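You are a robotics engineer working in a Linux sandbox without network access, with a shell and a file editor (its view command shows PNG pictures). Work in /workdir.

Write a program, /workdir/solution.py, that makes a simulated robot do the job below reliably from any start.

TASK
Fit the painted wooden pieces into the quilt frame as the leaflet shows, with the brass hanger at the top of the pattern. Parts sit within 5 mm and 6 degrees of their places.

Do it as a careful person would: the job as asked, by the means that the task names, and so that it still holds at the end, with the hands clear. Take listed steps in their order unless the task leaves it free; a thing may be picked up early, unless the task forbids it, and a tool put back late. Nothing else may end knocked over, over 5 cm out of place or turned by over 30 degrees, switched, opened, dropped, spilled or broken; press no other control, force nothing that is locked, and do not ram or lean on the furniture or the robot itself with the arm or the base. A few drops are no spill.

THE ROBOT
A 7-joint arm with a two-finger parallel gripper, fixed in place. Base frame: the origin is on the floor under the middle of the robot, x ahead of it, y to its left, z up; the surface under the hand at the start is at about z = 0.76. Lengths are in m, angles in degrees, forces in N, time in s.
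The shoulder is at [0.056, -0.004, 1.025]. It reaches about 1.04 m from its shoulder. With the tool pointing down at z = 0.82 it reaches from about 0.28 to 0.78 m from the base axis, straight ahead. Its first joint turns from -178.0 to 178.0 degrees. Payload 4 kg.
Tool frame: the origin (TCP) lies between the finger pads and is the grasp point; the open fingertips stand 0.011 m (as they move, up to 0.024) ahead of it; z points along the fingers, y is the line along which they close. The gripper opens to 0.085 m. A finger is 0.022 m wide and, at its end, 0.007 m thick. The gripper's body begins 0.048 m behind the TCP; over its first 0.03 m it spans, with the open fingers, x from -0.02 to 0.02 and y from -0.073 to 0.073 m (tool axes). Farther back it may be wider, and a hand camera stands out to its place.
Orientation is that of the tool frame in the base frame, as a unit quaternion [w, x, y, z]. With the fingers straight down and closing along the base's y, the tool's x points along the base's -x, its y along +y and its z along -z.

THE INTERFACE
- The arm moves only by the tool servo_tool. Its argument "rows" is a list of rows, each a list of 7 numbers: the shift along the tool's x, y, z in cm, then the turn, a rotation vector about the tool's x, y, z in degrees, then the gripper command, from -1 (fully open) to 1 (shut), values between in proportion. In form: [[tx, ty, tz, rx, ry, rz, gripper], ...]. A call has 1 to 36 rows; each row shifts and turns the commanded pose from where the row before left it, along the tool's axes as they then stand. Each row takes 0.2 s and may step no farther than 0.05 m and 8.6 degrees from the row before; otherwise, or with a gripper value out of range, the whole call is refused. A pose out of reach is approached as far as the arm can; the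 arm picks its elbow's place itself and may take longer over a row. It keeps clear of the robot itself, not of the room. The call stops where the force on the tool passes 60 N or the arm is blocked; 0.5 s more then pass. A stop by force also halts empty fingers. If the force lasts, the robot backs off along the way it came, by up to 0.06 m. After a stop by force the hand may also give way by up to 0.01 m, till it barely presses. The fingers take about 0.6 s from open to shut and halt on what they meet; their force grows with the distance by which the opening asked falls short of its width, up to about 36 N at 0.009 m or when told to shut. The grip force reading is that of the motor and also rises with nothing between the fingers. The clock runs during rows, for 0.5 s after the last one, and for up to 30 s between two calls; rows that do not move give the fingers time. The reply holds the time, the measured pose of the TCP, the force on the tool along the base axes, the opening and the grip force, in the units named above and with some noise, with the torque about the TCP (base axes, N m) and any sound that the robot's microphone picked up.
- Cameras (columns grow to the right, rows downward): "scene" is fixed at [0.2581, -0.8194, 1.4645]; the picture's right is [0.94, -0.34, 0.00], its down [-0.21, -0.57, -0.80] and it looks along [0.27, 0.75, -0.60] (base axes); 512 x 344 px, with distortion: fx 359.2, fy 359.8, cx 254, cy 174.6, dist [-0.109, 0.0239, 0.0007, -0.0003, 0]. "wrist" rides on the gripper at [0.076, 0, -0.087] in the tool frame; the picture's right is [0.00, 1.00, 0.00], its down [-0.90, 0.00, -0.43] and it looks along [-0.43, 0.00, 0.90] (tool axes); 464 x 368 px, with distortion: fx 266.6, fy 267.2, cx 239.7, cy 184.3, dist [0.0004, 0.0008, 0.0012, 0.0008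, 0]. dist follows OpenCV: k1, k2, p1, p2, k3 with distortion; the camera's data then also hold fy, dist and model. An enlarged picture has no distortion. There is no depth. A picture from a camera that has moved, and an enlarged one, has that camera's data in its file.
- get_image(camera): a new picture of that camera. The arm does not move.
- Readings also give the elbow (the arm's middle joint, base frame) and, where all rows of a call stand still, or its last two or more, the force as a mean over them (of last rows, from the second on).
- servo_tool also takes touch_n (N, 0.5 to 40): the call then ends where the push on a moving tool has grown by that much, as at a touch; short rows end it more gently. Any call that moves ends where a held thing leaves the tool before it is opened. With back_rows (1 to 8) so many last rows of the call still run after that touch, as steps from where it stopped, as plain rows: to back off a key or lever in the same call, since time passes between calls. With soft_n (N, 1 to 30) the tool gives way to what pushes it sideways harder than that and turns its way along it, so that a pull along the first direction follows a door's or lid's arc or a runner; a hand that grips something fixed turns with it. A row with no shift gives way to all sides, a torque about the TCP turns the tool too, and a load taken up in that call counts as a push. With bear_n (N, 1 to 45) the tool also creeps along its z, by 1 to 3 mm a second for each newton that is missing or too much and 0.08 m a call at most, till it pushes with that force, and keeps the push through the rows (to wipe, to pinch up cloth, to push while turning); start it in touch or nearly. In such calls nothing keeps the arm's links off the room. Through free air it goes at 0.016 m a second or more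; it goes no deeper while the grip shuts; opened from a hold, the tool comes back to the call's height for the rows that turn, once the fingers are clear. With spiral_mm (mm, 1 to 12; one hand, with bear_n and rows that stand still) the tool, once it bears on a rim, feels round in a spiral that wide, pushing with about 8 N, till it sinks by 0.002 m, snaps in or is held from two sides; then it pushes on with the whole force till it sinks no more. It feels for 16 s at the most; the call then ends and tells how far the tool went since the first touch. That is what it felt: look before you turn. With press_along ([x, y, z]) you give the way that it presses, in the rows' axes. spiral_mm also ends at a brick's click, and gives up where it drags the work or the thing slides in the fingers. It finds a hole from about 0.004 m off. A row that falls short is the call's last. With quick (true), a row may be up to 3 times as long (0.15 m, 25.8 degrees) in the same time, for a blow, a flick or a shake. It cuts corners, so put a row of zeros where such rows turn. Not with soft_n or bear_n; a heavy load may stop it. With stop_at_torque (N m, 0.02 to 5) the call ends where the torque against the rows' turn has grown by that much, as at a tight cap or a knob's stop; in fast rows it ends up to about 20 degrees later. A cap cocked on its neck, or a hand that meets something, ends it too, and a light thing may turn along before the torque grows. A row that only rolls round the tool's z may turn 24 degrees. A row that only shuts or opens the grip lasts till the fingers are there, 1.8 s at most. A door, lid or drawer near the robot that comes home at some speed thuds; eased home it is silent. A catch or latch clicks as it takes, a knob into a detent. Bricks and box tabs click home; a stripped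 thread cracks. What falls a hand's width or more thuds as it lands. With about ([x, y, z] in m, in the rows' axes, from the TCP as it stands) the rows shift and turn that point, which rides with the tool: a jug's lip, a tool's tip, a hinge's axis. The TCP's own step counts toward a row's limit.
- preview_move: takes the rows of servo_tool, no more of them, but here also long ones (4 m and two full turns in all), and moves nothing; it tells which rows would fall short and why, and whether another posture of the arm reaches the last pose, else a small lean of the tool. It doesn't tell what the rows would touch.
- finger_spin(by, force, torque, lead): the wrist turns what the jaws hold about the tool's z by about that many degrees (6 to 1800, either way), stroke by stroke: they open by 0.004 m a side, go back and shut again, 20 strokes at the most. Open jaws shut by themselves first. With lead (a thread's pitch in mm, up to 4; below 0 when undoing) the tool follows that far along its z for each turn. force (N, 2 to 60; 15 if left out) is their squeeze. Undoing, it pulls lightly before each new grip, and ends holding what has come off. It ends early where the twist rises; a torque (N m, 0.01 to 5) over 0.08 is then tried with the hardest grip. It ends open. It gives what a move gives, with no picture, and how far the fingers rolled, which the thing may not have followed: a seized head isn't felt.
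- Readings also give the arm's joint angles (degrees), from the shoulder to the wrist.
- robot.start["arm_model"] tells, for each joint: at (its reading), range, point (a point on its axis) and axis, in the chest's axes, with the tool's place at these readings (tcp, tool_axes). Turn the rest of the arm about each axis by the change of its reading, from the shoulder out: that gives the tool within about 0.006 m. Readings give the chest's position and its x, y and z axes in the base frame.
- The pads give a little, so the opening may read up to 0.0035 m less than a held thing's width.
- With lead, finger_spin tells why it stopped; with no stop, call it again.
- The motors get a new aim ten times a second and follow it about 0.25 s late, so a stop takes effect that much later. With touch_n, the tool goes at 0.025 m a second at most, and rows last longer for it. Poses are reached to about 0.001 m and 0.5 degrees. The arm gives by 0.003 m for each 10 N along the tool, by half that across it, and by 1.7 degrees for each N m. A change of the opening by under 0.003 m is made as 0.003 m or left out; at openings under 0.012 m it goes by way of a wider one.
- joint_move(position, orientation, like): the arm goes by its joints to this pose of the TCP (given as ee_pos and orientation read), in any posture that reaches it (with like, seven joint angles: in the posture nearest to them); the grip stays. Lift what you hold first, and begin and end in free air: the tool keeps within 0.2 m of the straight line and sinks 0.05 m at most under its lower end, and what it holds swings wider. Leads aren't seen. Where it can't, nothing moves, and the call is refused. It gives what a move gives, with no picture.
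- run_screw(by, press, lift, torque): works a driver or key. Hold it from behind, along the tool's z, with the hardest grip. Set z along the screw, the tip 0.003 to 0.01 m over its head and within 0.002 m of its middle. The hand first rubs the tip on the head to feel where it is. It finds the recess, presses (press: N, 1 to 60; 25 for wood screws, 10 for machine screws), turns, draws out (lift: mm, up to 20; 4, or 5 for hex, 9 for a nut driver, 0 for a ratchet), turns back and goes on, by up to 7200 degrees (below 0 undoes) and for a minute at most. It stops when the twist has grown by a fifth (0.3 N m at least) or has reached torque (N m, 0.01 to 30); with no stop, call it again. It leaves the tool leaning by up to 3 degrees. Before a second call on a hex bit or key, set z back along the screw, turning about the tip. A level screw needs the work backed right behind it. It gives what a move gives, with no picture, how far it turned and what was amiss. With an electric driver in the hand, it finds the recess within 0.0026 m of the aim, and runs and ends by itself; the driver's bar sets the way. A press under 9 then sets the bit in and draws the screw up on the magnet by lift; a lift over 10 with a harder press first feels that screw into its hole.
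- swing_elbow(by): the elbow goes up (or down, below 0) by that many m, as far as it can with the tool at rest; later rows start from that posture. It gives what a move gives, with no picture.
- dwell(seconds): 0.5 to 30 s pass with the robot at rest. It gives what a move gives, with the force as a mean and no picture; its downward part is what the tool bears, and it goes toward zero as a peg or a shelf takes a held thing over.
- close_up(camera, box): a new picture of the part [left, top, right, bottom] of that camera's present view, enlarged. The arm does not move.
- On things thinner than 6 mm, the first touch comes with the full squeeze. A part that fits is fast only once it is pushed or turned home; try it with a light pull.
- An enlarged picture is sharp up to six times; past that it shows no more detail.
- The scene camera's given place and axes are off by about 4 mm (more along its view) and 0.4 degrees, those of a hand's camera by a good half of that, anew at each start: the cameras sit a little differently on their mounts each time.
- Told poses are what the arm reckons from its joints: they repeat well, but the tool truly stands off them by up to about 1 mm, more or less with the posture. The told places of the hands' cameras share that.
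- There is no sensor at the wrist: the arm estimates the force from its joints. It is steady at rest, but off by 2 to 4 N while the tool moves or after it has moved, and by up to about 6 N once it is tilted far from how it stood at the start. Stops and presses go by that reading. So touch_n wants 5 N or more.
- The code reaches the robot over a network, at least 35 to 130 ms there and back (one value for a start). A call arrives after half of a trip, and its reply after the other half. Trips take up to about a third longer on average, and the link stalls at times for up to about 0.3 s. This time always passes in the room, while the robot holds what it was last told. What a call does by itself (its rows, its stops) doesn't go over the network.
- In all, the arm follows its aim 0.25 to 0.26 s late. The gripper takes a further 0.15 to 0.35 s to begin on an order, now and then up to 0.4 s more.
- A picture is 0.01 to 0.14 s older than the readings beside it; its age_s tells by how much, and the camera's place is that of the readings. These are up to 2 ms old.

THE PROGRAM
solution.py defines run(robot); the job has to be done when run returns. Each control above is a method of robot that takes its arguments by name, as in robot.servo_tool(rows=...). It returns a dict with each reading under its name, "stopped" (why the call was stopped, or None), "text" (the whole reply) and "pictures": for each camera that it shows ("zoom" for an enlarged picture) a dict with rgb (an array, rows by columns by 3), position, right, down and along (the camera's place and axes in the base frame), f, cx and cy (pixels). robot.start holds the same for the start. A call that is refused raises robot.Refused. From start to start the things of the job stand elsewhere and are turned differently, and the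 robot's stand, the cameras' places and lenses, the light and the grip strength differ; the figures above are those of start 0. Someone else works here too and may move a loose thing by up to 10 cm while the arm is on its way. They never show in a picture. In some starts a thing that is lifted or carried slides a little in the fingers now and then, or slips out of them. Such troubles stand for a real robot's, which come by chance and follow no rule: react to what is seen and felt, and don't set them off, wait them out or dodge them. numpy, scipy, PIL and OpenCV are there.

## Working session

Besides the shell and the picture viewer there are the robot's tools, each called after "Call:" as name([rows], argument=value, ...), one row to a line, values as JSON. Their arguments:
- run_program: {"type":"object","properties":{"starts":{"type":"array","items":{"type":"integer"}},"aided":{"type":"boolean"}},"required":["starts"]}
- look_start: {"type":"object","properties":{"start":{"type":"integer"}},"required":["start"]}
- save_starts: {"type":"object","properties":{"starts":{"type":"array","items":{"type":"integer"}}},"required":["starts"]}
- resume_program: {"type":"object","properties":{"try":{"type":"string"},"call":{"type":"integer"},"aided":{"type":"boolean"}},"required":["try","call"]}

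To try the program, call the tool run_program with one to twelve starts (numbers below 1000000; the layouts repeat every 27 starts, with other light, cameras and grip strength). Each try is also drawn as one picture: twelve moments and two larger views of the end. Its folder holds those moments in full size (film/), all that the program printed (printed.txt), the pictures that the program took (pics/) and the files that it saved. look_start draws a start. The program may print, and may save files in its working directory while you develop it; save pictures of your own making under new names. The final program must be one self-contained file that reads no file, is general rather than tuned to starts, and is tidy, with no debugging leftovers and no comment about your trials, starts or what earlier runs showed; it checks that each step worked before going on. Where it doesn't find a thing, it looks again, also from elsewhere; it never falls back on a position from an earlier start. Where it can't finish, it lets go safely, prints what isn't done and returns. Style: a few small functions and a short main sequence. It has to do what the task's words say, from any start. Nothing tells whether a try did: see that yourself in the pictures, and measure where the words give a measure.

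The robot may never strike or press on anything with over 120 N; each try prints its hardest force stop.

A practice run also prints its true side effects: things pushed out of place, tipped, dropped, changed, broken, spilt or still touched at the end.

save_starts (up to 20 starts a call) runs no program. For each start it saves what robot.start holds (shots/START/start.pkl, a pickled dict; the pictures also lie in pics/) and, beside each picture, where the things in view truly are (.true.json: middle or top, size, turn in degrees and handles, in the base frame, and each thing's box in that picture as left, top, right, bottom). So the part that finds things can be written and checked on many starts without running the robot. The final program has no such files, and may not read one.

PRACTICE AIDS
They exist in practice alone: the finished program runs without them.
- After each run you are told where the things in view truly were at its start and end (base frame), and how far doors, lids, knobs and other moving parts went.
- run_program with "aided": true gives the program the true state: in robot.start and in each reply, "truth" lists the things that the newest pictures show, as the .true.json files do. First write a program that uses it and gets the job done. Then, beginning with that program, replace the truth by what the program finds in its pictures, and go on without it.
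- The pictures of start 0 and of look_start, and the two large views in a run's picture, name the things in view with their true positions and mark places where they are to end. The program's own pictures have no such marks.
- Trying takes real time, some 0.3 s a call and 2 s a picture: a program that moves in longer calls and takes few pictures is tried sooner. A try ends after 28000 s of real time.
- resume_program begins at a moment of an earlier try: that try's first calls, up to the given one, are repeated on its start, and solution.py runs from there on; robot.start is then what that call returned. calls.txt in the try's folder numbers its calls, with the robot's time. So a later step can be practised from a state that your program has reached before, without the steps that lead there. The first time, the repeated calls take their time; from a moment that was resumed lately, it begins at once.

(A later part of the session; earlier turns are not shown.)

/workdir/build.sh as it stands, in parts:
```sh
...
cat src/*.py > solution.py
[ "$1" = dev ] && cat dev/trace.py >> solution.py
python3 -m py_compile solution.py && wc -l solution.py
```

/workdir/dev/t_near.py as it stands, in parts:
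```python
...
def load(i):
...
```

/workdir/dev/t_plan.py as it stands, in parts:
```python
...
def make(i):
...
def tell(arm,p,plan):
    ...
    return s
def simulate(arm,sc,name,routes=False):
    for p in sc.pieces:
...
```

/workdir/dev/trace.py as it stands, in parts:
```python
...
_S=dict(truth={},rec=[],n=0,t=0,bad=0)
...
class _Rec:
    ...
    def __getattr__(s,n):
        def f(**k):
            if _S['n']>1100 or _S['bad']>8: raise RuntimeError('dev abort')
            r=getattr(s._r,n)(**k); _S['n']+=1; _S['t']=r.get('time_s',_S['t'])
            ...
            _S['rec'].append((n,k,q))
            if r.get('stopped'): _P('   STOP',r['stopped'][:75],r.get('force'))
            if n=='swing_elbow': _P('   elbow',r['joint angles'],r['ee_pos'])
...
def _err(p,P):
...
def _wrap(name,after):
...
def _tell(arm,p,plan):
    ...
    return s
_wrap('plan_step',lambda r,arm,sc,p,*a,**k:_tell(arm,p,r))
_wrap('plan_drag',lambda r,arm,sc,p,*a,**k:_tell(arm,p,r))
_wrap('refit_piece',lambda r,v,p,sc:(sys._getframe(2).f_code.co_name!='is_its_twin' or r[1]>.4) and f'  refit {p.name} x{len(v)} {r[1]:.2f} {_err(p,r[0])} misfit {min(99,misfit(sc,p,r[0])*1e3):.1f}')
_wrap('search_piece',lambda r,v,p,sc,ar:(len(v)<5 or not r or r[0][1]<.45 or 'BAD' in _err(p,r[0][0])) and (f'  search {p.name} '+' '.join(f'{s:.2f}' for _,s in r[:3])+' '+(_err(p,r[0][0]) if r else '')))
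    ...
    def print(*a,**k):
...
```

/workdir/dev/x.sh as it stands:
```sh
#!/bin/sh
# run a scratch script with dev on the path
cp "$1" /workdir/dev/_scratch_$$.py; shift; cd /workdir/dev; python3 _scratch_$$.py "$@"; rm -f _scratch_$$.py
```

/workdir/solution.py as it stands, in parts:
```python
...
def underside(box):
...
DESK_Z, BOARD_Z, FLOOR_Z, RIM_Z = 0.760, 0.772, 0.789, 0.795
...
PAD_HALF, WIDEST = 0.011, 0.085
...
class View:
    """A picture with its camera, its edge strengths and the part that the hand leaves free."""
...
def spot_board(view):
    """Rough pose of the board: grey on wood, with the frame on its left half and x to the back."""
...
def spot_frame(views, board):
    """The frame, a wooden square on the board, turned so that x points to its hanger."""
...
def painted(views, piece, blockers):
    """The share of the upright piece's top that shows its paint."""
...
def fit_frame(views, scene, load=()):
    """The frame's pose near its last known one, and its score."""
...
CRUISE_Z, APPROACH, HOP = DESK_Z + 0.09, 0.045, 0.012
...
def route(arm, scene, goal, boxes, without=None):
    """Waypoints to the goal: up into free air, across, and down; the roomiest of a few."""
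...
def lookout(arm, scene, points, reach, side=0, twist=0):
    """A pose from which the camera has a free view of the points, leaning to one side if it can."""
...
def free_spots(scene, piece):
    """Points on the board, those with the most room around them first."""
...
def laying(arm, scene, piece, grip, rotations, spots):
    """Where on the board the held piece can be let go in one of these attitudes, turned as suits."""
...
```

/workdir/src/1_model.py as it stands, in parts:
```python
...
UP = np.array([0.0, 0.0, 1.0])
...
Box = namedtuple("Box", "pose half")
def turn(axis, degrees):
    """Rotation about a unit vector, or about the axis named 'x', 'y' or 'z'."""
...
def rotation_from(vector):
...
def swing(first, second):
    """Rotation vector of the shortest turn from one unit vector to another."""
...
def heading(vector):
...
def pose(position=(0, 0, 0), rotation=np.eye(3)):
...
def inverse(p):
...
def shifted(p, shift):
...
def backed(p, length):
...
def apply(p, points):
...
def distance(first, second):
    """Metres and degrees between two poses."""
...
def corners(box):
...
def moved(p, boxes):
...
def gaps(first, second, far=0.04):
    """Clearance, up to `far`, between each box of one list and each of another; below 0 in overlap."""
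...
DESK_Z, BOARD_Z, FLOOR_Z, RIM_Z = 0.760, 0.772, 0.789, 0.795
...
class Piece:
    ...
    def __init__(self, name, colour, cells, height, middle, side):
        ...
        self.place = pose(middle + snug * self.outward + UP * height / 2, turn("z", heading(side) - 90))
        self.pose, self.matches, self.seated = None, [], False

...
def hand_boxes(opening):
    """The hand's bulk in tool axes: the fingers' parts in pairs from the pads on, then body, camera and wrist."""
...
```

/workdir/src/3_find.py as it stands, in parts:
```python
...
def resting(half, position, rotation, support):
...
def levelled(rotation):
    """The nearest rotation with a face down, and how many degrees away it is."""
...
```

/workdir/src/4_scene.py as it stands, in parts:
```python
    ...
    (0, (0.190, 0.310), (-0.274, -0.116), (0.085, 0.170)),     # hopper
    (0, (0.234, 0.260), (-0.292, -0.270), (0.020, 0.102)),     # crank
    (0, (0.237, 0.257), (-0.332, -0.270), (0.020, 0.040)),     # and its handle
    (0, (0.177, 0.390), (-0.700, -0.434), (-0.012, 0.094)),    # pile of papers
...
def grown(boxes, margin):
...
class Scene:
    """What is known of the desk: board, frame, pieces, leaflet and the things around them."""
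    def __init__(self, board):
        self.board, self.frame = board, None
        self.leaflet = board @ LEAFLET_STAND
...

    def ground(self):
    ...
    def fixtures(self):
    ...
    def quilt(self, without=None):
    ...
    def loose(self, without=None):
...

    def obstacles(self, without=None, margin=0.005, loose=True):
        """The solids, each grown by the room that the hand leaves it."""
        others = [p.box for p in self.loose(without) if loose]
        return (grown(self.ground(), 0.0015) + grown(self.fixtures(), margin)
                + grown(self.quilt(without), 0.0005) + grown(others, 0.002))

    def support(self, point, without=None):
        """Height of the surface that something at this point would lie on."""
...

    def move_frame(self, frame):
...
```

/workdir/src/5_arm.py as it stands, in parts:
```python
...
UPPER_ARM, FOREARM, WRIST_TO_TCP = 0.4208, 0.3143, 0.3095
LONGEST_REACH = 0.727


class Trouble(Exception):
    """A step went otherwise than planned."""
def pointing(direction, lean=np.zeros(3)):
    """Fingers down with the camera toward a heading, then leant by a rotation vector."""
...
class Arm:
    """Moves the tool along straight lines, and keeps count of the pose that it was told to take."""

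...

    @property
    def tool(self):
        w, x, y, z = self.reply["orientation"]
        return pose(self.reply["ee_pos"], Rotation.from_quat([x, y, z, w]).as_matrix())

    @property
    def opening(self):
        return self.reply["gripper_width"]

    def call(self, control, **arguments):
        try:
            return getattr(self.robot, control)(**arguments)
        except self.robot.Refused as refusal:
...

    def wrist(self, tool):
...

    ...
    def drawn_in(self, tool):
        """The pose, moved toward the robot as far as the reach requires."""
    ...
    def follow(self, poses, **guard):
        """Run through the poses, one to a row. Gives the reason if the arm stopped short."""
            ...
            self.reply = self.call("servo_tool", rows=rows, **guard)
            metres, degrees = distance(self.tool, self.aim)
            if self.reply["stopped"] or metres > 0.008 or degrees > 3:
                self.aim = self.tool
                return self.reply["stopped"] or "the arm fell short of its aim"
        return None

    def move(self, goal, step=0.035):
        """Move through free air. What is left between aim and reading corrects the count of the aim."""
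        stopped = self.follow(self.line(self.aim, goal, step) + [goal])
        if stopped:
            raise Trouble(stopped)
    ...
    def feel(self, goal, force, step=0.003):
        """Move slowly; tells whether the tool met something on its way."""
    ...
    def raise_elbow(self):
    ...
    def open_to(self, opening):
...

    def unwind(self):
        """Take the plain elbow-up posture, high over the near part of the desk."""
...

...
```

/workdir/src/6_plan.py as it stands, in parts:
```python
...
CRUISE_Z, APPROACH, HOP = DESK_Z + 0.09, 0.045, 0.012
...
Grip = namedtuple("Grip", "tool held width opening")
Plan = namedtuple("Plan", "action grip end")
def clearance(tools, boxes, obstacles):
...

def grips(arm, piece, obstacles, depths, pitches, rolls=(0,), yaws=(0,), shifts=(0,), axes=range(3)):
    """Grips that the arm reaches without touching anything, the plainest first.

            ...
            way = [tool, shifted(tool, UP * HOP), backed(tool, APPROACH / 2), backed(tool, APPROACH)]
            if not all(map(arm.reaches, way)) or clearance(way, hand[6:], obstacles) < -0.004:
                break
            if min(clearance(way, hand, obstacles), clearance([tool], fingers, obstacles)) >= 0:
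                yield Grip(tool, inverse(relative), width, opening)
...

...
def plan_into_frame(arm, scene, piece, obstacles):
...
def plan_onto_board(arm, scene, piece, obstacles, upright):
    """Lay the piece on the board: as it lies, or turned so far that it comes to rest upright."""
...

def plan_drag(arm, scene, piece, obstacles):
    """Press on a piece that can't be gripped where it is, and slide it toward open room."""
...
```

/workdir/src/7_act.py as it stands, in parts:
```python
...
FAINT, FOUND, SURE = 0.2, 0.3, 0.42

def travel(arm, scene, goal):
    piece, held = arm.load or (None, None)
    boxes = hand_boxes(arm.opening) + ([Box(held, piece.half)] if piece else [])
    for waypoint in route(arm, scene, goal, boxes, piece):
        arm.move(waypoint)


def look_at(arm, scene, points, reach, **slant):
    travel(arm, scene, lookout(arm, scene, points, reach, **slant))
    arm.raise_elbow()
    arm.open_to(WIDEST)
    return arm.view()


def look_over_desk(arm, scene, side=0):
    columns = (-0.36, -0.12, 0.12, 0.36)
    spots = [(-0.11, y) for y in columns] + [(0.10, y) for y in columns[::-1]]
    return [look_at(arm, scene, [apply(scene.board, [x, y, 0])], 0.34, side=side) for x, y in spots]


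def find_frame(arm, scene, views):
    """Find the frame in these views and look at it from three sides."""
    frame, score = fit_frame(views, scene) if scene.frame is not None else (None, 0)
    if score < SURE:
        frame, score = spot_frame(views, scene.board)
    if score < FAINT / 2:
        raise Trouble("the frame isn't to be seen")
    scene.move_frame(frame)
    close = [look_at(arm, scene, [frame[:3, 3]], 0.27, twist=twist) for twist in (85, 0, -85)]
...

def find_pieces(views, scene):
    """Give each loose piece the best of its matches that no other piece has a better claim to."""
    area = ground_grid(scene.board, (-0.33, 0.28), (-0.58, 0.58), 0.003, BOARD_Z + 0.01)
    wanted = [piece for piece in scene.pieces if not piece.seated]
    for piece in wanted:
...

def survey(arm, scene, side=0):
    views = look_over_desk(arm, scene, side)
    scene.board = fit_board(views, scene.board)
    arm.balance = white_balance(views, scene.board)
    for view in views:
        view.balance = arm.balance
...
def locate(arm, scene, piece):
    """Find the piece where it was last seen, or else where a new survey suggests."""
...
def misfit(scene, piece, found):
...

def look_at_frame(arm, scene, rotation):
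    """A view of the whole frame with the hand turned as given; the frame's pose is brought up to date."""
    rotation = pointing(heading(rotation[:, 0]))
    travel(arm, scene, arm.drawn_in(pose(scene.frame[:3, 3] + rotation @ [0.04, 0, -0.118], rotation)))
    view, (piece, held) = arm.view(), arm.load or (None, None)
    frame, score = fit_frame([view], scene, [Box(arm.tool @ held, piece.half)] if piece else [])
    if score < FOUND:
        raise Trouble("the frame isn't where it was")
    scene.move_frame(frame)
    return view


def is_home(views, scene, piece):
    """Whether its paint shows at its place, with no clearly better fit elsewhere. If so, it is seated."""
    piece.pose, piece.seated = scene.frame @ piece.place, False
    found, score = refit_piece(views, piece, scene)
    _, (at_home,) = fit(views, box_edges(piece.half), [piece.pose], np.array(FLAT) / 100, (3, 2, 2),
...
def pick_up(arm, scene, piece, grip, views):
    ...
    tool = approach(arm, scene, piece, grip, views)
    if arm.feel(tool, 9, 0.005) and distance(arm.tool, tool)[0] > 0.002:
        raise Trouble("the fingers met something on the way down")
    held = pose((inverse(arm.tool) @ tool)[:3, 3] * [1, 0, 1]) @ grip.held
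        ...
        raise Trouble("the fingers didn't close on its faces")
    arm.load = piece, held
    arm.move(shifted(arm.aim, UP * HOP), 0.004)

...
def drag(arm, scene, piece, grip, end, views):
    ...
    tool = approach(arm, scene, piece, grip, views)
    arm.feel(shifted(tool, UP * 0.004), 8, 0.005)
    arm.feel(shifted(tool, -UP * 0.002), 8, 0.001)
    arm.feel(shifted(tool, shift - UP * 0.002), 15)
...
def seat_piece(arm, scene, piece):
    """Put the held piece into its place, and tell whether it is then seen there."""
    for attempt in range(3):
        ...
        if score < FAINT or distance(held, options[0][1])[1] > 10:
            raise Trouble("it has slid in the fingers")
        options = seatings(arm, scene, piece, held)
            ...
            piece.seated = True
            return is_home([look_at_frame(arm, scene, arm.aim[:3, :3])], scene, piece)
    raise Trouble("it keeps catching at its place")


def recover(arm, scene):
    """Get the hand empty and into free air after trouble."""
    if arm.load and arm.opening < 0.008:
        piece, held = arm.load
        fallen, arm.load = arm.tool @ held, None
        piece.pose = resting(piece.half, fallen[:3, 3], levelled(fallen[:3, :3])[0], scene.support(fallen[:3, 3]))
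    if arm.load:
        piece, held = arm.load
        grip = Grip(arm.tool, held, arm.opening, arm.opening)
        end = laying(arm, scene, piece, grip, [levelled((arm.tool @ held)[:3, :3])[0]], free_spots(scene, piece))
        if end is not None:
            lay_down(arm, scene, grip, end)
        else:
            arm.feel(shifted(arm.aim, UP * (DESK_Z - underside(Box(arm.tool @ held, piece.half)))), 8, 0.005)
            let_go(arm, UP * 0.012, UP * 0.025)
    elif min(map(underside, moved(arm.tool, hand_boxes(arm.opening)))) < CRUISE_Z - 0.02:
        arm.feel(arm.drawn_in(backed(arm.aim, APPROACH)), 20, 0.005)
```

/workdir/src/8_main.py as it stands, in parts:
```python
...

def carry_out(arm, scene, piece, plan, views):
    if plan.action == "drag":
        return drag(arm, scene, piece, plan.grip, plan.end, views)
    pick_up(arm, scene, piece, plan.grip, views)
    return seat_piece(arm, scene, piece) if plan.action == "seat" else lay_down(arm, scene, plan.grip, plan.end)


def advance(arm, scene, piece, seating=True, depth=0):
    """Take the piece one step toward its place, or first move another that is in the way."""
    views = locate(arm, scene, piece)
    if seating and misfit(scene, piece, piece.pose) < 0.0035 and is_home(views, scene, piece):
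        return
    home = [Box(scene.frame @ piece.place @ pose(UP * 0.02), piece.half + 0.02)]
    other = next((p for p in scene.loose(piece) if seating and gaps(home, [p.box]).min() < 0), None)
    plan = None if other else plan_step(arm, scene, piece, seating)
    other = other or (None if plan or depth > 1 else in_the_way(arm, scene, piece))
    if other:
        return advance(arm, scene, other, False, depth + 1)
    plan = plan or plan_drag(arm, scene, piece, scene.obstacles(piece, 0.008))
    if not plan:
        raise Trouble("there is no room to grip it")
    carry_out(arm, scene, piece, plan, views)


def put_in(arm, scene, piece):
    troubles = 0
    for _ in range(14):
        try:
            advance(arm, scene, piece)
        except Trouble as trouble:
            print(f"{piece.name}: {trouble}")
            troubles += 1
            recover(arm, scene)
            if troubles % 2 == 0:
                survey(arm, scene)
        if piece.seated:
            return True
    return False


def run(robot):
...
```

View /workdir/v/m.png

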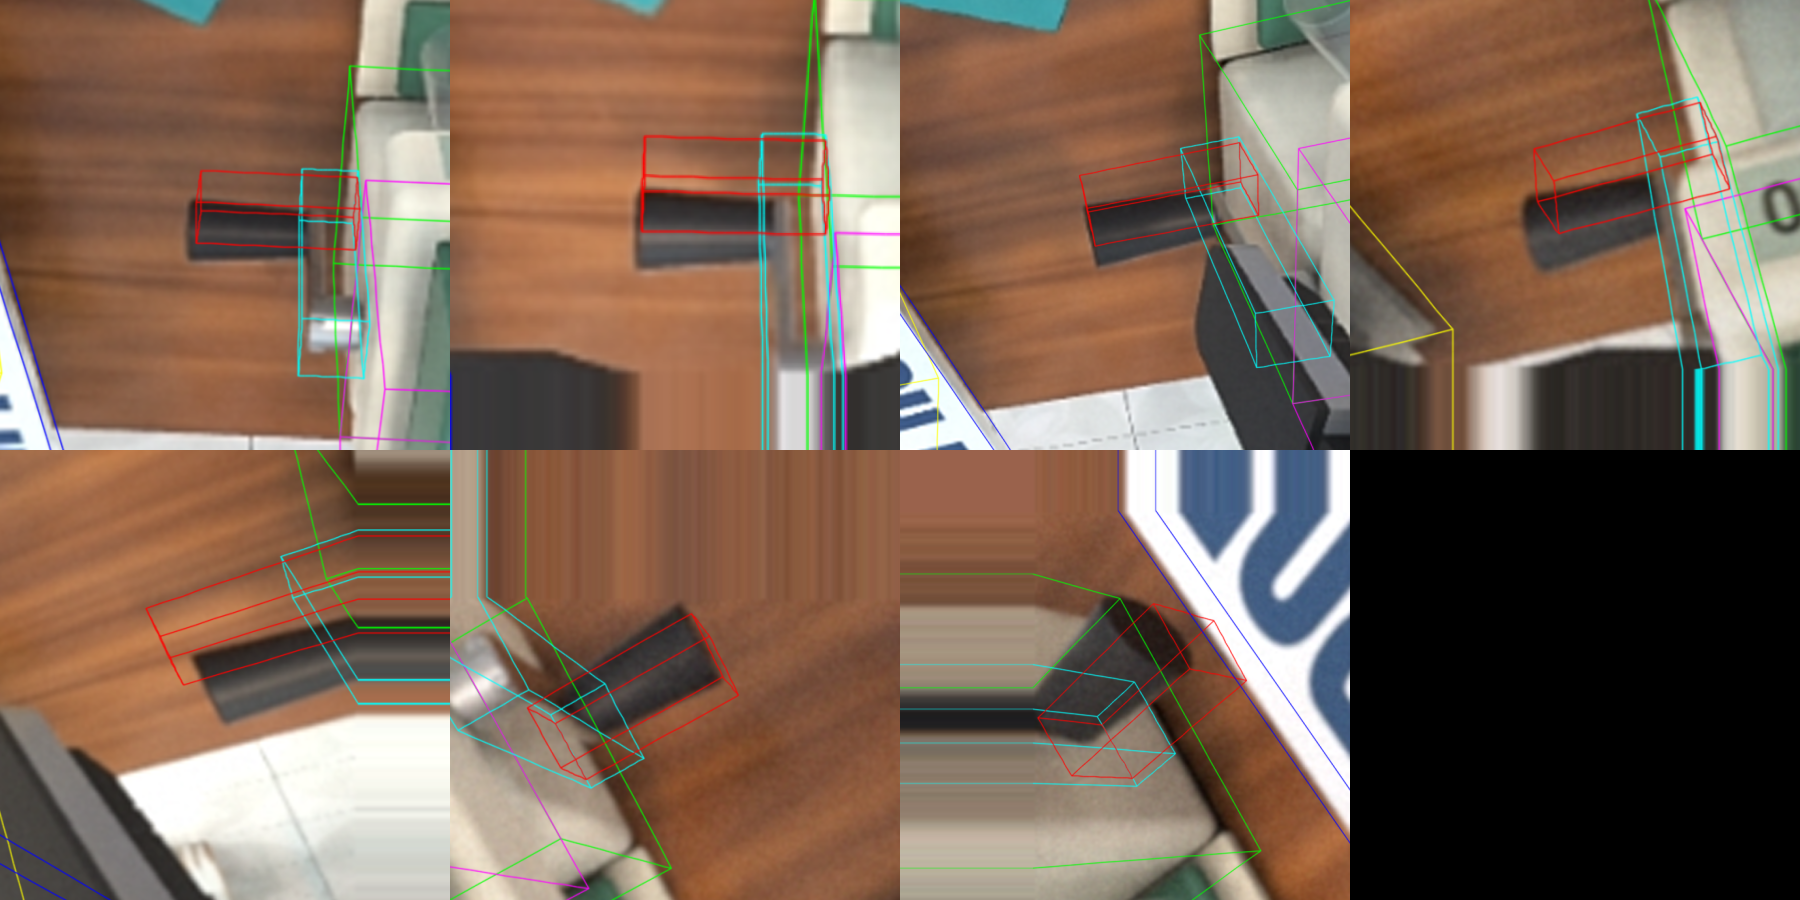

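```bash
cd /workdir && python3 - <<'E'
def sub(path, old, new):
    s=open(path).read(); assert s.count(old)==1,(path,old,s.count(old)); open(path,'w').write(s.replace(old,new))
def cut(path, first, last, new):
    s=open(path).read(); a=s.index(first); b=s.index(last,a) if last else len(s); open(path,'w').write(s[:a]+new+s[b:])
open('dev/ed.py','w').write('''def sub(path, old, new):
    path='/workdir/'+path; s=open(path).read(); assert s.count(old)==1,(path,old,s.count(old)); open(path,'w').write(s.replace(old,new))
def cut(path, first, last, new):
    path='/workdir/'+path; s=open(path).read(); a=s.index(first); b=s.index(last,a) if last else len(s); open(path,'w').write(s[:a]+new+s[b:])
''')
sub('src/4_scene.py','(0.020, 0.102)','(0.032, 0.096)')
sub('src/4_scene.py','(-0.332, -0.270), (0.020, 0.040)','(-0.334, -0.270), (0.032, 0.054)')
cut('src/4_scene.py','    def obstacles','    def support','''    def obstacles(self, without=None, margin=0.005, loose=True):
        """The solids, each grown by the room that the hand leaves it."""
        others = [p.box for p in self.loose(without) if loose]
        return (grown(self.ground(), 0.0015) + grown(self.fixtures(), margin)
                + grown(self.quilt(without), 0.0005) + grown(others, min(margin / 2, 0.005)))

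''')
sub('src/1_model.py','self.pose, self.matches, self.seated = None, [], False','self.pose, self.seated = None, False\n        self.matches, self.failed_grips = [], []')
P='src/6_plan.py'
sub(P,'''def grips(arm''','''def failed_before(piece, tool):
    return any(metres < 0.015 and degrees < 10 for metres, degrees in (distance(tool, t) for t in piece.failed_grips))


def grips(arm''')
sub(P,'if not all(map(arm.reaches, way)) or clearance(way, hand[6:], obstacles) < -0.004:\n                break\n',
 'if failed_before(piece, tool) or not all(map(arm.reaches, way)):\n                break\n            if clearance(way, hand[6:], obstacles) < -0.004:\n                break\n')
cut(P,'def plan_drag',None,'''def drag_shifts(arm, scene, piece):
    """Free shifts that bring the piece nearer or into more open room, the best first."""
    outward, solids = heading(piece.pose[:3, 3] - arm.shoulder), scene.solids(piece)

    def merit(shift):
        column = Box(shifted(piece.pose, shift + UP * 0.05), piece.half + abs(piece.pose[2, :3]) * 0.05)
        beyond_reach = max(np.linalg.norm((column.pose[:3, 3] - arm.shoulder)[:2]) - 0.7, 0)
        elbow_room = gaps([Box(shifted(piece.pose, shift), piece.half)], solids[2:], far=0.025).min()
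        return gaps([column], scene.fixtures(), far=0.08).min() - beyond_reach + 1.5 * elbow_room

    shifts = [turn("z", outward + a) @ [d, 0, 0] for a in range(0, 360, 15) for d in (0.012, 0.02, 0.03, 0.045)]
    shifts = [s for s in shifts if merit(s) > merit(0 * s) + 0.004 and gaps(
        [Box(shifted(piece.pose, s * t + UP * 0.003), piece.half) for t in (0.3, 0.6, 1)], solids).min() > 0]
    return sorted(shifts, key=merit, reverse=True)


def plan_drag(arm, scene, piece, obstacles):
    """Press on a piece that can't be gripped where it is, and slide it toward open room."""
    outward, shifts = heading(piece.pose[:3, 3] - arm.shoulder), drag_shifts(arm, scene, piece)[:12]
    hand, top = hand_boxes(0), np.array([*piece.pose[:2, 3], corners(piece.box)[:, 2].max()])
    attitudes = itertools.product(range(0, 57, 7), range(-60, 61, 15), range(-135, 136, 15))
    for lean, aside, twist in sorted(attitudes, key=lambda a: a[0] + abs(a[1]) / 5 + abs(a[2]) / 10):
        rotation = pointing(outward + twist, turn("z", outward + aside) @ np.radians([0, -lean, 0]))
        tips = np.vstack([corners(box) for box in moved(pose(rotation=rotation), hand[:2])])
        tool = pose(top - tips[tips[:, 2] < tips[:, 2].min() + 0.002].mean(0), rotation)
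        way = [backed(tool, APPROACH), backed(tool, APPROACH / 2), shifted(tool, UP * 0.004), tool]
        if failed_before(piece, tool) or not all(map(arm.reaches, way)) or clearance(way, hand, obstacles) < 0:
            continue
        for shift in shifts:
            onward = [shifted(tool, shift / 2)] + [shifted(p, shift) for p in way]
            if all(map(arm.reaches, onward)) and clearance(onward, hand, obstacles) >= 0:
                return Plan("drag", Grip(tool, inverse(tool) @ piece.pose, 0, 0), shifted(piece.pose, shift))
    return None


def plan_grip(arm, scene, piece, obstacles, seating):
    """Seat the piece if it can be, else stand it upright on the board, else fetch it as it lies."""
    plan = plan_into_frame(arm, scene, piece, obstacles) if seating else None
    plan = plan or plan_onto_board(arm, scene, piece, obstacles, upright=True)
    if not plan and abs(piece.pose[2, :3]).argmax() != 2:
        plan = plan_onto_board(arm, scene, piece, obstacles, upright=False)
    return plan


def in_the_way(arm, scene, piece, margin, seating):
    """The loose piece, if any, that keeps the hand from gripping this one."""
    others = [other for other in scene.loose(piece) if gaps([piece.box], [other.box], far=0.1).min() < 0.1]
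    plan = others and plan_grip(arm, scene, piece, scene.obstacles(piece, margin, loose=False), seating)
    if not plan:
        return None
    way = [backed(plan.grip.tool, d) for d in (0, APPROACH / 2, APPROACH)]
    return min(others, key=lambda other: clearance(way, hand_boxes(plan.grip.opening), [other.box]))


def choose(arm, scene, piece, seating, depth):
    """The piece to take in hand next, which is this one or one in its way, and the plan for it."""
    home = [Box(scene.frame @ piece.place @ pose(UP * 0.02), piece.half + 0.015)]
    for other in scene.loose(piece):
        if seating and gaps(home, [other.box]).min() < 0:
            return choose(arm, scene, other, False, depth - 1)
    for margin in (0.010, 0.004):
        plan = plan_grip(arm, scene, piece, scene.obstacles(piece, margin), seating)
        other = not plan and depth > 0 and in_the_way(arm, scene, piece, margin, seating)
        choice = (piece, plan) if plan else other and choose(arm, scene, other, False, depth - 1)
        if choice:
            return choice
    for margin in (0.010, 0.006, 0.003, 0.001):
        plan = plan_drag(arm, scene, piece, scene.obstacles(piece, margin))
        if plan:
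            return piece, plan
    return None


''')
E
cat > /tmp/b.py <<'E'
from ed import *
cut('dev/t_plan.py','def simulate',None,'''def simulate(arm,sc,name):
    for goal in sc.pieces:
        for step in range(6):
            t0=time.time(); ch=choose(arm,sc,goal,True,2); dt=time.time()-t0
            if ch is None: print(name,goal.name,'NO PLAN',round(dt,1),apply(inverse(sc.board),goal.pose[:3,3])*1e3,levelled(goal.pose[:3,:3])[1]); break
            p,plan=ch
            if plan.action=="seat": break
            g=plan.grip; room=clearance([g.tool,backed(g.tool,APPROACH)],hand_boxes(g.opening),sc.fixtures())
            if dt>3 or p is not goal or room<.01 or plan.action=='drag' or step>1 or os.environ.get('ALL'): print(name,p.name,'' if p is goal else 'BLOCKER',tell(arm,p,plan),f'room{room*1e3:.0f} {dt:.1f}s',flush=True)
            r=plan.end[:3,:3]
            if plan.action=='drag': print('    drag',(plan.end-p.pose)[:3,3]@sc.board[:3,:3]*1e3); p.pose=plan.end; continue
            if abs(p.pose[2,:3]).argmax()!=2 and abs(r[2,2])>.5: r=rotation_from(swing(r[:,2]*np.sign(r[2,2]),UP))@r
            p.pose=resting(p.half,plan.end[:3,3],r,BOARD_Z)
        else: print(name,goal.name,'LOOP')
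        goal.pose=sc.frame@goal.place; goal.seated=True
if __name__=='__main__':
    for i in map(int,sys.argv[1:]): simulate(*make(i),i)
''')
E
dev/x.sh /tmp/b.py; cd dev; (OMP_NUM_THREADS=1 python3 t_plan.py 5 20 23 13 > /tmp/p1.txt 2>&1 & OMP_NUM_THREADS=1 python3 t_plan.py 17 3 6 2 22 > /tmp/p2.txt 2>&1; wait); cat /tmp/p1.txt /tmp/p2.txt
```

```text
5 short brown strip  w26 lean12 mis12 tw-74 -> lean0 left0/0 drop0 room5 2.2s
5 red center block  w0 lean35 mis0 tw-49 room13 15.0s
    drag [-27.31  12.43   0.  ]
20 short brown strip  w26 lean12 mis12 tw-76 -> lean0 left0/0 drop0 room6 2.8s
20 red center block  w26 lean37 mis32 tw-64 -> lean45 left10/10 drop0 room6 9.4s
23 short brown strip  w26 lean12 mis12 tw-72 -> lean0 left0/0 drop0 room5 2.2s
23 red center block  w26 lean35 mis0 tw12 -> lean55 left0/0 drop4 room11 7.4s
13 red center block  w40 lean35 mis30 tw-53 -> lean35 left0/90 drop0 room5 12.4s
17 long blue strip BLOCKER w26 lean0 mis0 tw-75 -> lean0 left0/0 drop0 room40 1.9s
17 red center block  w26 lean17 mis16 tw-50 -> lean54 left20/20 drop2 room6 8.6s
3 short brown strip  w26 lean12 mis12 tw-66 -> lean0 left0/0 drop0 room6 2.2s
3 short yellow strip  w26 lean35 mis30 tw-64 -> lean45 left10/10 drop0 room10 20.0s
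6 short brown strip  w26 lean12 mis12 tw-68 -> lean0 left0/0 drop0 room6 2.1s
6 short yellow strip  w31 lean35 mis30 tw-63 -> lean35 left0/90 drop0 room17 8.7s
2 short brown strip  w0 lean35 mis0 tw47 room14 4.6s
    drag [-13.82  26.63   0.  ]
2 long blue strip BLOCKER w26 lean12 mis12 tw-85 -> lean0 left0/0 drop-0 room38 2.6s
2 short brown strip  w26 lean12 mis12 tw-90 -> lean0 left0/0 drop0 room13 0.5s
22 long blue strip BLOCKER w26 lean0 mis0 tw-81 -> lean0 left0/0 drop0 room39 1.9s
```

```bash
cd /workdir && cat > /tmp/b.py <<'E'
from ed import *
A='src/5_arm.py'
sub(A,'''    def call(self, control''','''    @property
    def burden(self):
        """The held piece, if any, as a list of boxes in tool axes."""
        return [Box(self.load[1], self.load[0].half)] if self.load else []

    @property
    def awry(self):
        """Whether the joints have strayed from the plain elbow-up posture."""
        angles = self.reply["joint angles"]
        return abs(angles[2]) > 45 or abs(angles[4]) > 110 or angles[5] < 5 or abs(angles[6]) > 165

    def call(self, control''')
sub(A,'''            metres, degrees = distance(self.tool, self.aim)
            if self.reply["stopped"] or metres > 0.008 or degrees > 3:
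                self.aim = self.tool
                return self.reply["stopped"] or "the arm fell short of its aim"
''','''            metres, degrees = distance(self.tool, self.aim)
            stopped = self.reply["stopped"] or (metres > 0.008 or degrees > 3) and "the arm fell short of its aim"
            self.aim = self.tool if stopped else self.aim
            if self.load and self.opening < EMPTY:
                piece, held = self.load
                piece.pose, self.load = self.tool @ held, None
                raise Slip("it has slipped out of the fingers")
            if stopped:
                return stopped
''')
sub(A,'''LONGEST_REACH = 0.727
''','''LONGEST_REACH, EMPTY = 0.727, 0.008
''')
sub(A,'Slip("it has','Trouble("it has')
cut(A,'    def unwind',None,'''    def home(self):
        """A pose high over the near part of the desk."""
        outward = heading(self.wrist(self.tool))
        return pose([*(self.shoulder + turn("z", outward) @ [0.36, 0, 0])[:2], DESK_Z + 0.34], pointing(outward))

    def unwind(self):
        """Go home by the joints, into the plain elbow-up posture."""
        goal = self.home()
        x, y, z, w = map(float, Rotation.from_matrix(goal[:3, :3]).as_quat())
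        self.reply = self.call("joint_move", position=goal[:3, 3].tolist(), orientation=[w, x, y, z],
                               like=[float(heading(goal[:3, 0])), 5, 0, 85, 0, 90, 0])
        self.aim = self.tool

    def view(self, masked=()):
        picture = self.call("get_image", camera="wrist")["pictures"]["wrist"]
        fingers = hand_boxes(self.opening)[:10]
        return View(picture, moved(self.tool, [*fingers, *masked]), self.mount, self.balance)


''')
C='src/7_act.py'
cut(C,'def travel','def look_over_desk','''def travel(arm, scene, goal):
    for waypoint in route(arm, scene, goal, hand_boxes(arm.opening) + arm.burden, arm.load and arm.load[0]):
        arm.move(waypoint)


def straighten(arm, scene):
    if arm.tool[2, 3] < DESK_Z + 0.25:
        travel(arm, scene, arm.home())
    arm.unwind()


def look_at(arm, scene, points, reach, **slant):
    travel(arm, scene, lookout(arm, scene, points, reach, **slant))
    arm.raise_elbow()
    if not arm.load:
        arm.open_to(WIDEST)
    return arm.view(arm.burden)


''')
sub(C,'''    frame, score = fit_frame(views, scene) if scene.frame is not None else (None, 0)
    if score < SURE:
        frame, score = spot_frame(views, scene.board)
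''','''    frame, score = spot_frame(views, scene.board)
    if scene.frame is not None:
        frame, score = max((frame, score), fit_frame(views, scene), key=lambda f: f[1])
''')
sub(C,'''def survey(arm, scene, side=0):
''','''def survey(arm, scene, side=0):
    """Look the whole desk over and find board, frame, leaflet and pieces."""
    if arm.mount is None or arm.awry:
        straighten(arm, scene)
''')
sub(C,'''    find_pieces(views, scene)

''','''    find_pieces(views, scene)
    scene.surveyed = True

''')
sub('src/4_scene.py','self.board, self.frame = board, None','self.board, self.frame, self.surveyed = board, None, False')
cut(C,'def look_at_frame','def is_home','''def look_at_frame(arm, scene, rotation):
    """A view of the whole frame with the hand turned as given; the frame's pose is brought up to date."""
    against_frame = heading(rotation[:, 0]) - heading(scene.frame[:, 0])
    for enough in (0.55, FOUND):
        rotation = pointing(heading(scene.frame[:, 0]) + against_frame)
        travel(arm, scene, arm.drawn_in(pose(scene.frame[:3, 3] + rotation @ [0.04, 0, -0.118], rotation)))
        view = arm.view()
        frame, score = fit_frame([view], scene, moved(arm.tool, arm.burden))
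        if score > enough:
            scene.move_frame(frame)
            return view
        survey(arm, scene)
    raise Trouble("the frame isn't to be seen clearly")


''')
sub(C,'''    if arm.feel(tool, 9, 0.005) and distance(arm.tool, tool)[0] > 0.002:
        raise''','''    piece.failed_grips.append(tool)
    if all(arm.feel(tool, 9, step) and distance(arm.tool, tool)[0] > 0.002 for step in (0.005, 0.002)):
        raise''')
sub(C,'''    arm.load = piece, held
    arm.move(shifted(arm.aim, UP * HOP), 0.004)''','''    arm.load, piece.failed_grips = (piece, held), []
    arm.move(shifted(arm.aim, UP * HOP), 0.004)''')
sub(C,'''    arm.feel(shifted(tool, UP * 0.004), 8, 0.005)
''','''    piece.failed_grips.append(tool)
    arm.feel(shifted(tool, UP * 0.004), 8, 0.005)
''')
cut(C,'def recover',None,'''def recover(arm, scene):
    """Get the hand empty and into free air after trouble."""
    arm.follow([arm.aim] * 2)
    if min(map(underside, moved(arm.tool, hand_boxes(arm.opening)))) < CRUISE_Z - 0.02:
        arm.feel(arm.drawn_in(backed(arm.aim, APPROACH)), 20, 0.005)
    if arm.awry:
        straighten(arm, scene)
    if arm.load:
        piece, held = arm.load
        grip = Grip(arm.tool, held, arm.opening, arm.opening)
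        end = laying(arm, scene, piece, grip, [levelled((arm.tool @ held)[:3, :3])[0]], free_spots(scene, piece))
        if end is not None:
            lay_down(arm, scene, grip, end)
        else:
            arm.feel(shifted(arm.aim, UP * (DESK_Z - underside(Box(arm.tool @ held, piece.half)))), 8, 0.005)
            let_go(arm, UP * 0.012, UP * 0.025)
    for piece in scene.loose():
        middle = piece.pose[:3, 3]
        if underside(piece.box) > scene.support(middle) + 0.015:
            piece.pose = resting(piece.half, middle, levelled(piece.pose[:3, :3])[0], scene.support(middle))


''')
cut('src/8_main.py','def carry_out',None,'''def carry_out(arm, scene, piece, plan, views):
    if plan.action == "drag":
        drag(arm, scene, piece, plan.grip, plan.end, views)
        return
    pick_up(arm, scene, piece, plan.grip, views)
    if plan.action == "seat":
        seat_piece(arm, scene, piece)
    else:
        lay_down(arm, scene, plan.grip, plan.end)


def advance(arm, scene, piece):
    """Take the piece one step toward its place, or first move another that is in the way."""
    views = locate(arm, scene, piece)
    if misfit(scene, piece, piece.pose) < 0.0035 and is_home(views, scene, piece):
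        return
    choice = choose(arm, scene, piece, True, 2)
    if choice and choice[0] is not piece:
        piece = choice[0]
        views = locate(arm, scene, piece)
        choice = choose(arm, scene, piece, False, 0)
    if not choice:
        piece.failed_grips.clear()
        raise Trouble("there is no room to grip it")
    carry_out(arm, scene, *choice, views)


def put_in(arm, scene, piece):
    """Work at the piece till it is seated. After trouble the hand is freed; after more, the desk surveyed."""
    troubles, upset = 0, False
    for _ in range(18):
        if piece.seated or troubles > 8:
            break
        try:
            if upset:
                recover(arm, scene)
            if not scene.surveyed:
                survey(arm, scene)
            upset = False
            advance(arm, scene, piece)
        except Trouble as trouble:
            print(f"{piece.name}: {trouble}")
            troubles, upset = troubles + 1, True
            scene.surveyed &= troubles % 2 == 1
    return piece.seated


def stand_back(arm, scene):
    """End with the hand empty and high over the frame, and see that every piece still shows in it."""
    for _ in range(3):
        try:
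            recover(arm, scene)
            if scene.frame is not None:
                views = [look_at(arm, scene, [scene.frame[:3, 3]], 0.3, twist=twist) for twist in (70, -20)]
                scene.move_frame(fit_frame(views, scene)[0])
                for piece in scene.pieces:
                    piece.seated = piece.seated and painted(views, piece, scene.quilt(piece)) > 0.4
            return
        except Trouble as trouble:
            print(trouble)


def run(robot):
    arm = Arm(robot)
    scene = Scene(spot_board(View(robot.start["pictures"]["scene"])))
    for _ in range(2):
        went_well = all(put_in(arm, scene, piece) for piece in scene.pieces)
        stand_back(arm, scene)
        missing = [piece.name for piece in scene.pieces if not piece.seated]
        if not went_well or not missing:
            break
    print("Not in place: " + ", ".join(missing) if missing else "All pieces are in place.")
''')
sub(C,'''            return is_home([look_at_frame(arm, scene, arm.aim[:3, :3])], scene, piece)
''','''            if not is_home([look_at_frame(arm, scene, arm.aim[:3, :3])], scene, piece):
                raise Trouble("it isn't seen at its place")
            return
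''')
sub(C,'Put the held piece into its place, and tell whether it is then seen there.','Put the held piece into its place, and see that it is there.')
T='dev/trace.py'
sub(T,'''_wrap('plan_step',lambda r,arm,sc,p,*a,**k:_tell(arm,p,r))
_wrap('plan_drag',lambda r,arm,sc,p,*a,**k:_tell(arm,p,r))
''','''_wrap('choose',lambda r,arm,sc,p,*a,**k:_tell(arm,*r) if r else _tell(arm,p,None))
_wrap('stand_back',lambda r,arm,sc:'FINAL '+' | '.join(_err(p,p.pose).replace('err','') for p in sc.pieces if not p.seated or 'BAD' in _err(p,p.pose)))
''')
sub(T,"_S['n']>1100 or _S['bad']>8","_S['n']>1200 or _S['bad']>15")
sub(T,"r.get('force'))","r.get('force'),r.get('gripper_width'))")
E
dev/x.sh /tmp/b.py && ./build.sh dev && python3 -m pyflakes solution.py 2>/dev/null | head; awk 'length>120' src/*.py; cd dev; nohup sh -c 'OMP_NUM_THREADS=1 python3 t_plan.py 0 1 4 7 8 9 10 11 12 14 15 16 18 19 21 24 25 26' > /tmp/p1.txt 2>&1 &
```

```text
1617 solution.py
```

Call:
run_program(starts=[1,8,5], aided=true)

```text
start 1: the program ran to its end; ended at 1072 s after 748 calls; force stops 0; side effects: none; picture: runs/018_start1/film.png
truly, at the start (base frame, m): red center block middle [0.524, -0.209, 0.792], turned 142.0 degrees; short yellow strip middle [0.728, 0.491, 0.787], turned 0.0 degrees; long yellow strip middle [0.667, -0.228, 0.783], turned -142.0 degrees; short teal strip middle [0.452, 0.452, 0.782], turned 37.0 degrees; long teal strip middle [0.762, -0.187, 0.787], turned 64.0 degrees; short orange strip middle [0.434, -0.017, 0.77], turned -61.0 degrees; long orange strip middle [0.574, -0.016, 0.782], turned -90.0 degrees; short blue strip middle [0.439, -0.11, 0.778], turned -159.0 degrees; long blue strip middle [0.69, -0.027, 0.782], turned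 -90.0 degrees; short cream strip middle [0.632, -0.084, 0.779], turned -90.0 degrees; long cream strip middle [0.663, 0.542, 0.779], turned 0.0 degrees; short brown strip middle [0.744, -0.037, 0.779], turned -90.0 degrees; long brown strip middle [0.588, 0.491, 0.779], turned 0.0 degrees
truly, at the end (base frame, m): red center block middle [0.614, 0.341, 0.809], turned -180.0 degrees; short yellow strip middle [0.641, 0.341, 0.804], turned 90.0 degrees; long yellow strip middle [0.626, 0.314, 0.804], turned -180.0 degrees; short teal strip middle [0.587, 0.329, 0.804], turned -90.0 degrees; long teal strip middle [0.613, 0.368, 0.804], turned -180.0 degrees; short orange strip middle [0.667, 0.341, 0.799], turned 90.0 degrees; long orange strip middle [0.626, 0.288, 0.799], turned 0.0 degrees; short blue strip middle [0.561, 0.329, 0.799], turned -90.0 degrees; long blue strip middle [0.613, 0.394, 0.799], turned 0.0 degrees; short cream strip middle [0.692, 0.341, 0.796], turned 90.0 degrees; long cream strip middle [0.626, 0.263, 0.796], turned 0.0 degrees; short brown strip middle [0.535, 0.329, 0.796], turned -90.0 degrees; long brown strip middle [0.613, 0.419, 0.796], turned 0.0 degrees; quilt frame middle [0.631, 0.341, 0.783], turned -90.0 degrees; grey project board middle [0.622, 0.171, 0.766], turned -90.0 degrees; leaflet middle [0.902, 0.3, 0.893], turned -91.0 degrees
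truly, parts that move: coin tube rack slides from 0 (shut) to 40 (open) mm: -0 at the start, -0 to -0 on the way, 0 at the end; coin sorter crank turns from 0 (shut) to 360 (open) degrees: -0 at the start, -0 to -0 on the way, 0 at the end

start 8: the program ran to its end; ended at 799 s after 538 calls; force stops 0; side effects: none; picture: runs/018_start8/film.png
truly, at the start (base frame, m): red center block middle [0.432, -0.294, 0.792], turned -108.0 degrees; short yellow strip middle [0.757, 0.361, 0.787], turned -6.0 degrees; long yellow strip middle [0.633, -0.227, 0.787], turned -86.0 degrees; short teal strip middle [0.461, 0.391, 0.775], turned -172.0 degrees; long teal strip middle [0.538, -0.254, 0.787], turned -96.0 degrees; short orange strip middle [0.441, -0.106, 0.78], turned -39.0 degrees; long orange strip middle [0.551, -0.127, 0.782], turned -96.0 degrees; short blue strip middle [0.482, -0.235, 0.782], turned -96.0 degrees; long blue strip middle [0.634, -0.115, 0.782], turned -80.0 degrees; short cream strip middle [0.642, -0.348, 0.773], turned -7.0 degrees; long cream strip middle [0.697, 0.419, 0.779], turned -6.0 degrees; short brown strip middle [0.718, -0.166, 0.779], turned -96.0 degrees; long brown strip middle [0.617, 0.376, 0.779], turned -6.0 degrees; quilt frame middle [0.645, 0.222, 0.783], turned -96.0 degrees
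truly, at the end (base frame, m): red center block middle [0.629, 0.224, 0.809], turned -96.0 degrees; short yellow strip middle [0.654, 0.222, 0.804], turned 84.0 degrees; long yellow strip middle [0.636, 0.196, 0.804], turned -6.0 degrees; short teal strip middle [0.599, 0.214, 0.804], turned -96.0 degrees; long teal strip middle [0.629, 0.251, 0.804], turned -6.0 degrees; short orange strip middle [0.68, 0.218, 0.799], turned 84.0 degrees; long orange strip middle [0.634, 0.17, 0.799], turned -6.0 degrees; short blue strip middle [0.573, 0.217, 0.799], turned 84.0 degrees; long blue strip middle [0.632, 0.277, 0.799], turned -6.0 degrees; short cream strip middle [0.705, 0.215, 0.796], turned 84.0 degrees; long cream strip middle [0.631, 0.145, 0.796], turned -6.0 degrees; short brown strip middle [0.548, 0.22, 0.796], turned -96.0 degrees; long brown strip middle [0.635, 0.302, 0.796], turned -6.0 degrees; quilt frame middle [0.644, 0.222, 0.783], turned -96.0 degrees; grey project board middle [0.618, 0.054, 0.766], turned -96.0 degrees; leaflet middle [0.911, 0.15, 0.893], turned -98.0 degrees
truly, parts that move: coin tube rack slides from 0 (shut) to 40 (open) mm: -0 at the start, -0 to -0 on the way, 0 at the end; coin sorter crank turns from 0 (shut) to 360 (open) degrees: -0 at the start, -0 to -0 on the way, 0 at the end

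start 5: the program ran to its end; ended at 864 s after 483 calls; force stops 0; side effects: none; picture: runs/018_start5/film.png
truly, at the start (base frame, m): red center block middle [0.831, -0.384, 0.773], turned 101.0 degrees; short yellow strip middle [0.801, 0.38, 0.787], turned 179.0 degrees; long yellow strip middle [0.703, -0.325, 0.787], turned -92.0 degrees; short teal strip middle [0.527, 0.426, 0.775], turned 22.0 degrees; long teal strip middle [0.595, -0.37, 0.787], turned 155.0 degrees; short orange strip middle [0.533, -0.169, 0.782], turned -92.0 degrees; long orange strip middle [0.622, -0.162, 0.782], turned -53.0 degrees; short blue strip middle [0.444, -0.228, 0.777], turned 141.0 degrees; long blue strip middle [0.706, -0.198, 0.782], turned -92.0 degrees; short cream strip middle [0.572, -0.295, 0.779], turned 6.0 degrees; long cream strip middle [0.618, 0.369, 0.779], turned 174.0 degrees; short brown strip middle [0.76, -0.209, 0.779], turned -92.0 degrees; long brown strip middle [0.617, 0.323, 0.779], turned -2.0 degrees; grey project board middle [0.643, 0.002, 0.766], turned -92.0 degrees
truly, at the end (base frame, m): red center block middle [0.831, -0.384, 0.773], turned 101.0 degrees; short yellow strip middle [0.801, 0.38, 0.787], turned 179.0 degrees; long yellow strip middle [0.703, -0.325, 0.787], turned -92.0 degrees; short teal strip middle [0.527, 0.426, 0.775], turned 22.0 degrees; long teal strip middle [0.595, -0.37, 0.787], turned 155.0 degrees; short orange strip middle [0.533, -0.169, 0.782], turned -91.0 degrees; long orange strip middle [0.622, -0.162, 0.782], turned -53.0 degrees; short blue strip middle [0.444, -0.228, 0.777], turned 141.0 degrees; long blue strip middle [0.654, 0.332, 0.782], turned -2.0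 degrees; short cream strip middle [0.572, -0.295, 0.779], turned 6.0 degrees; long cream strip middle [0.642, -0.026, 0.779], turned 174.0 degrees; short brown strip middle [0.777, -0.21, 0.779], turned -90.0 degrees; long brown strip middle [0.642, 0.25, 0.796], turned -2.0 degrees; quilt frame middle [0.657, 0.172, 0.783], turned -92.0 degrees; grey project board middle [0.643, 0.002, 0.766], turned -92.0 degrees; leaflet middle [0.918, 0.109, 0.893], turned -91.0 degrees
truly, parts that move: coin tube rack slides from 0 (shut) to 40 (open) mm: -0 at the start, -0 to -0 on the way, 0 at the end; coin sorter crank turns from 0 (shut) to 360 (open) degrees: -0 at the start, -0 to -0 on the way, 0 at the end
```

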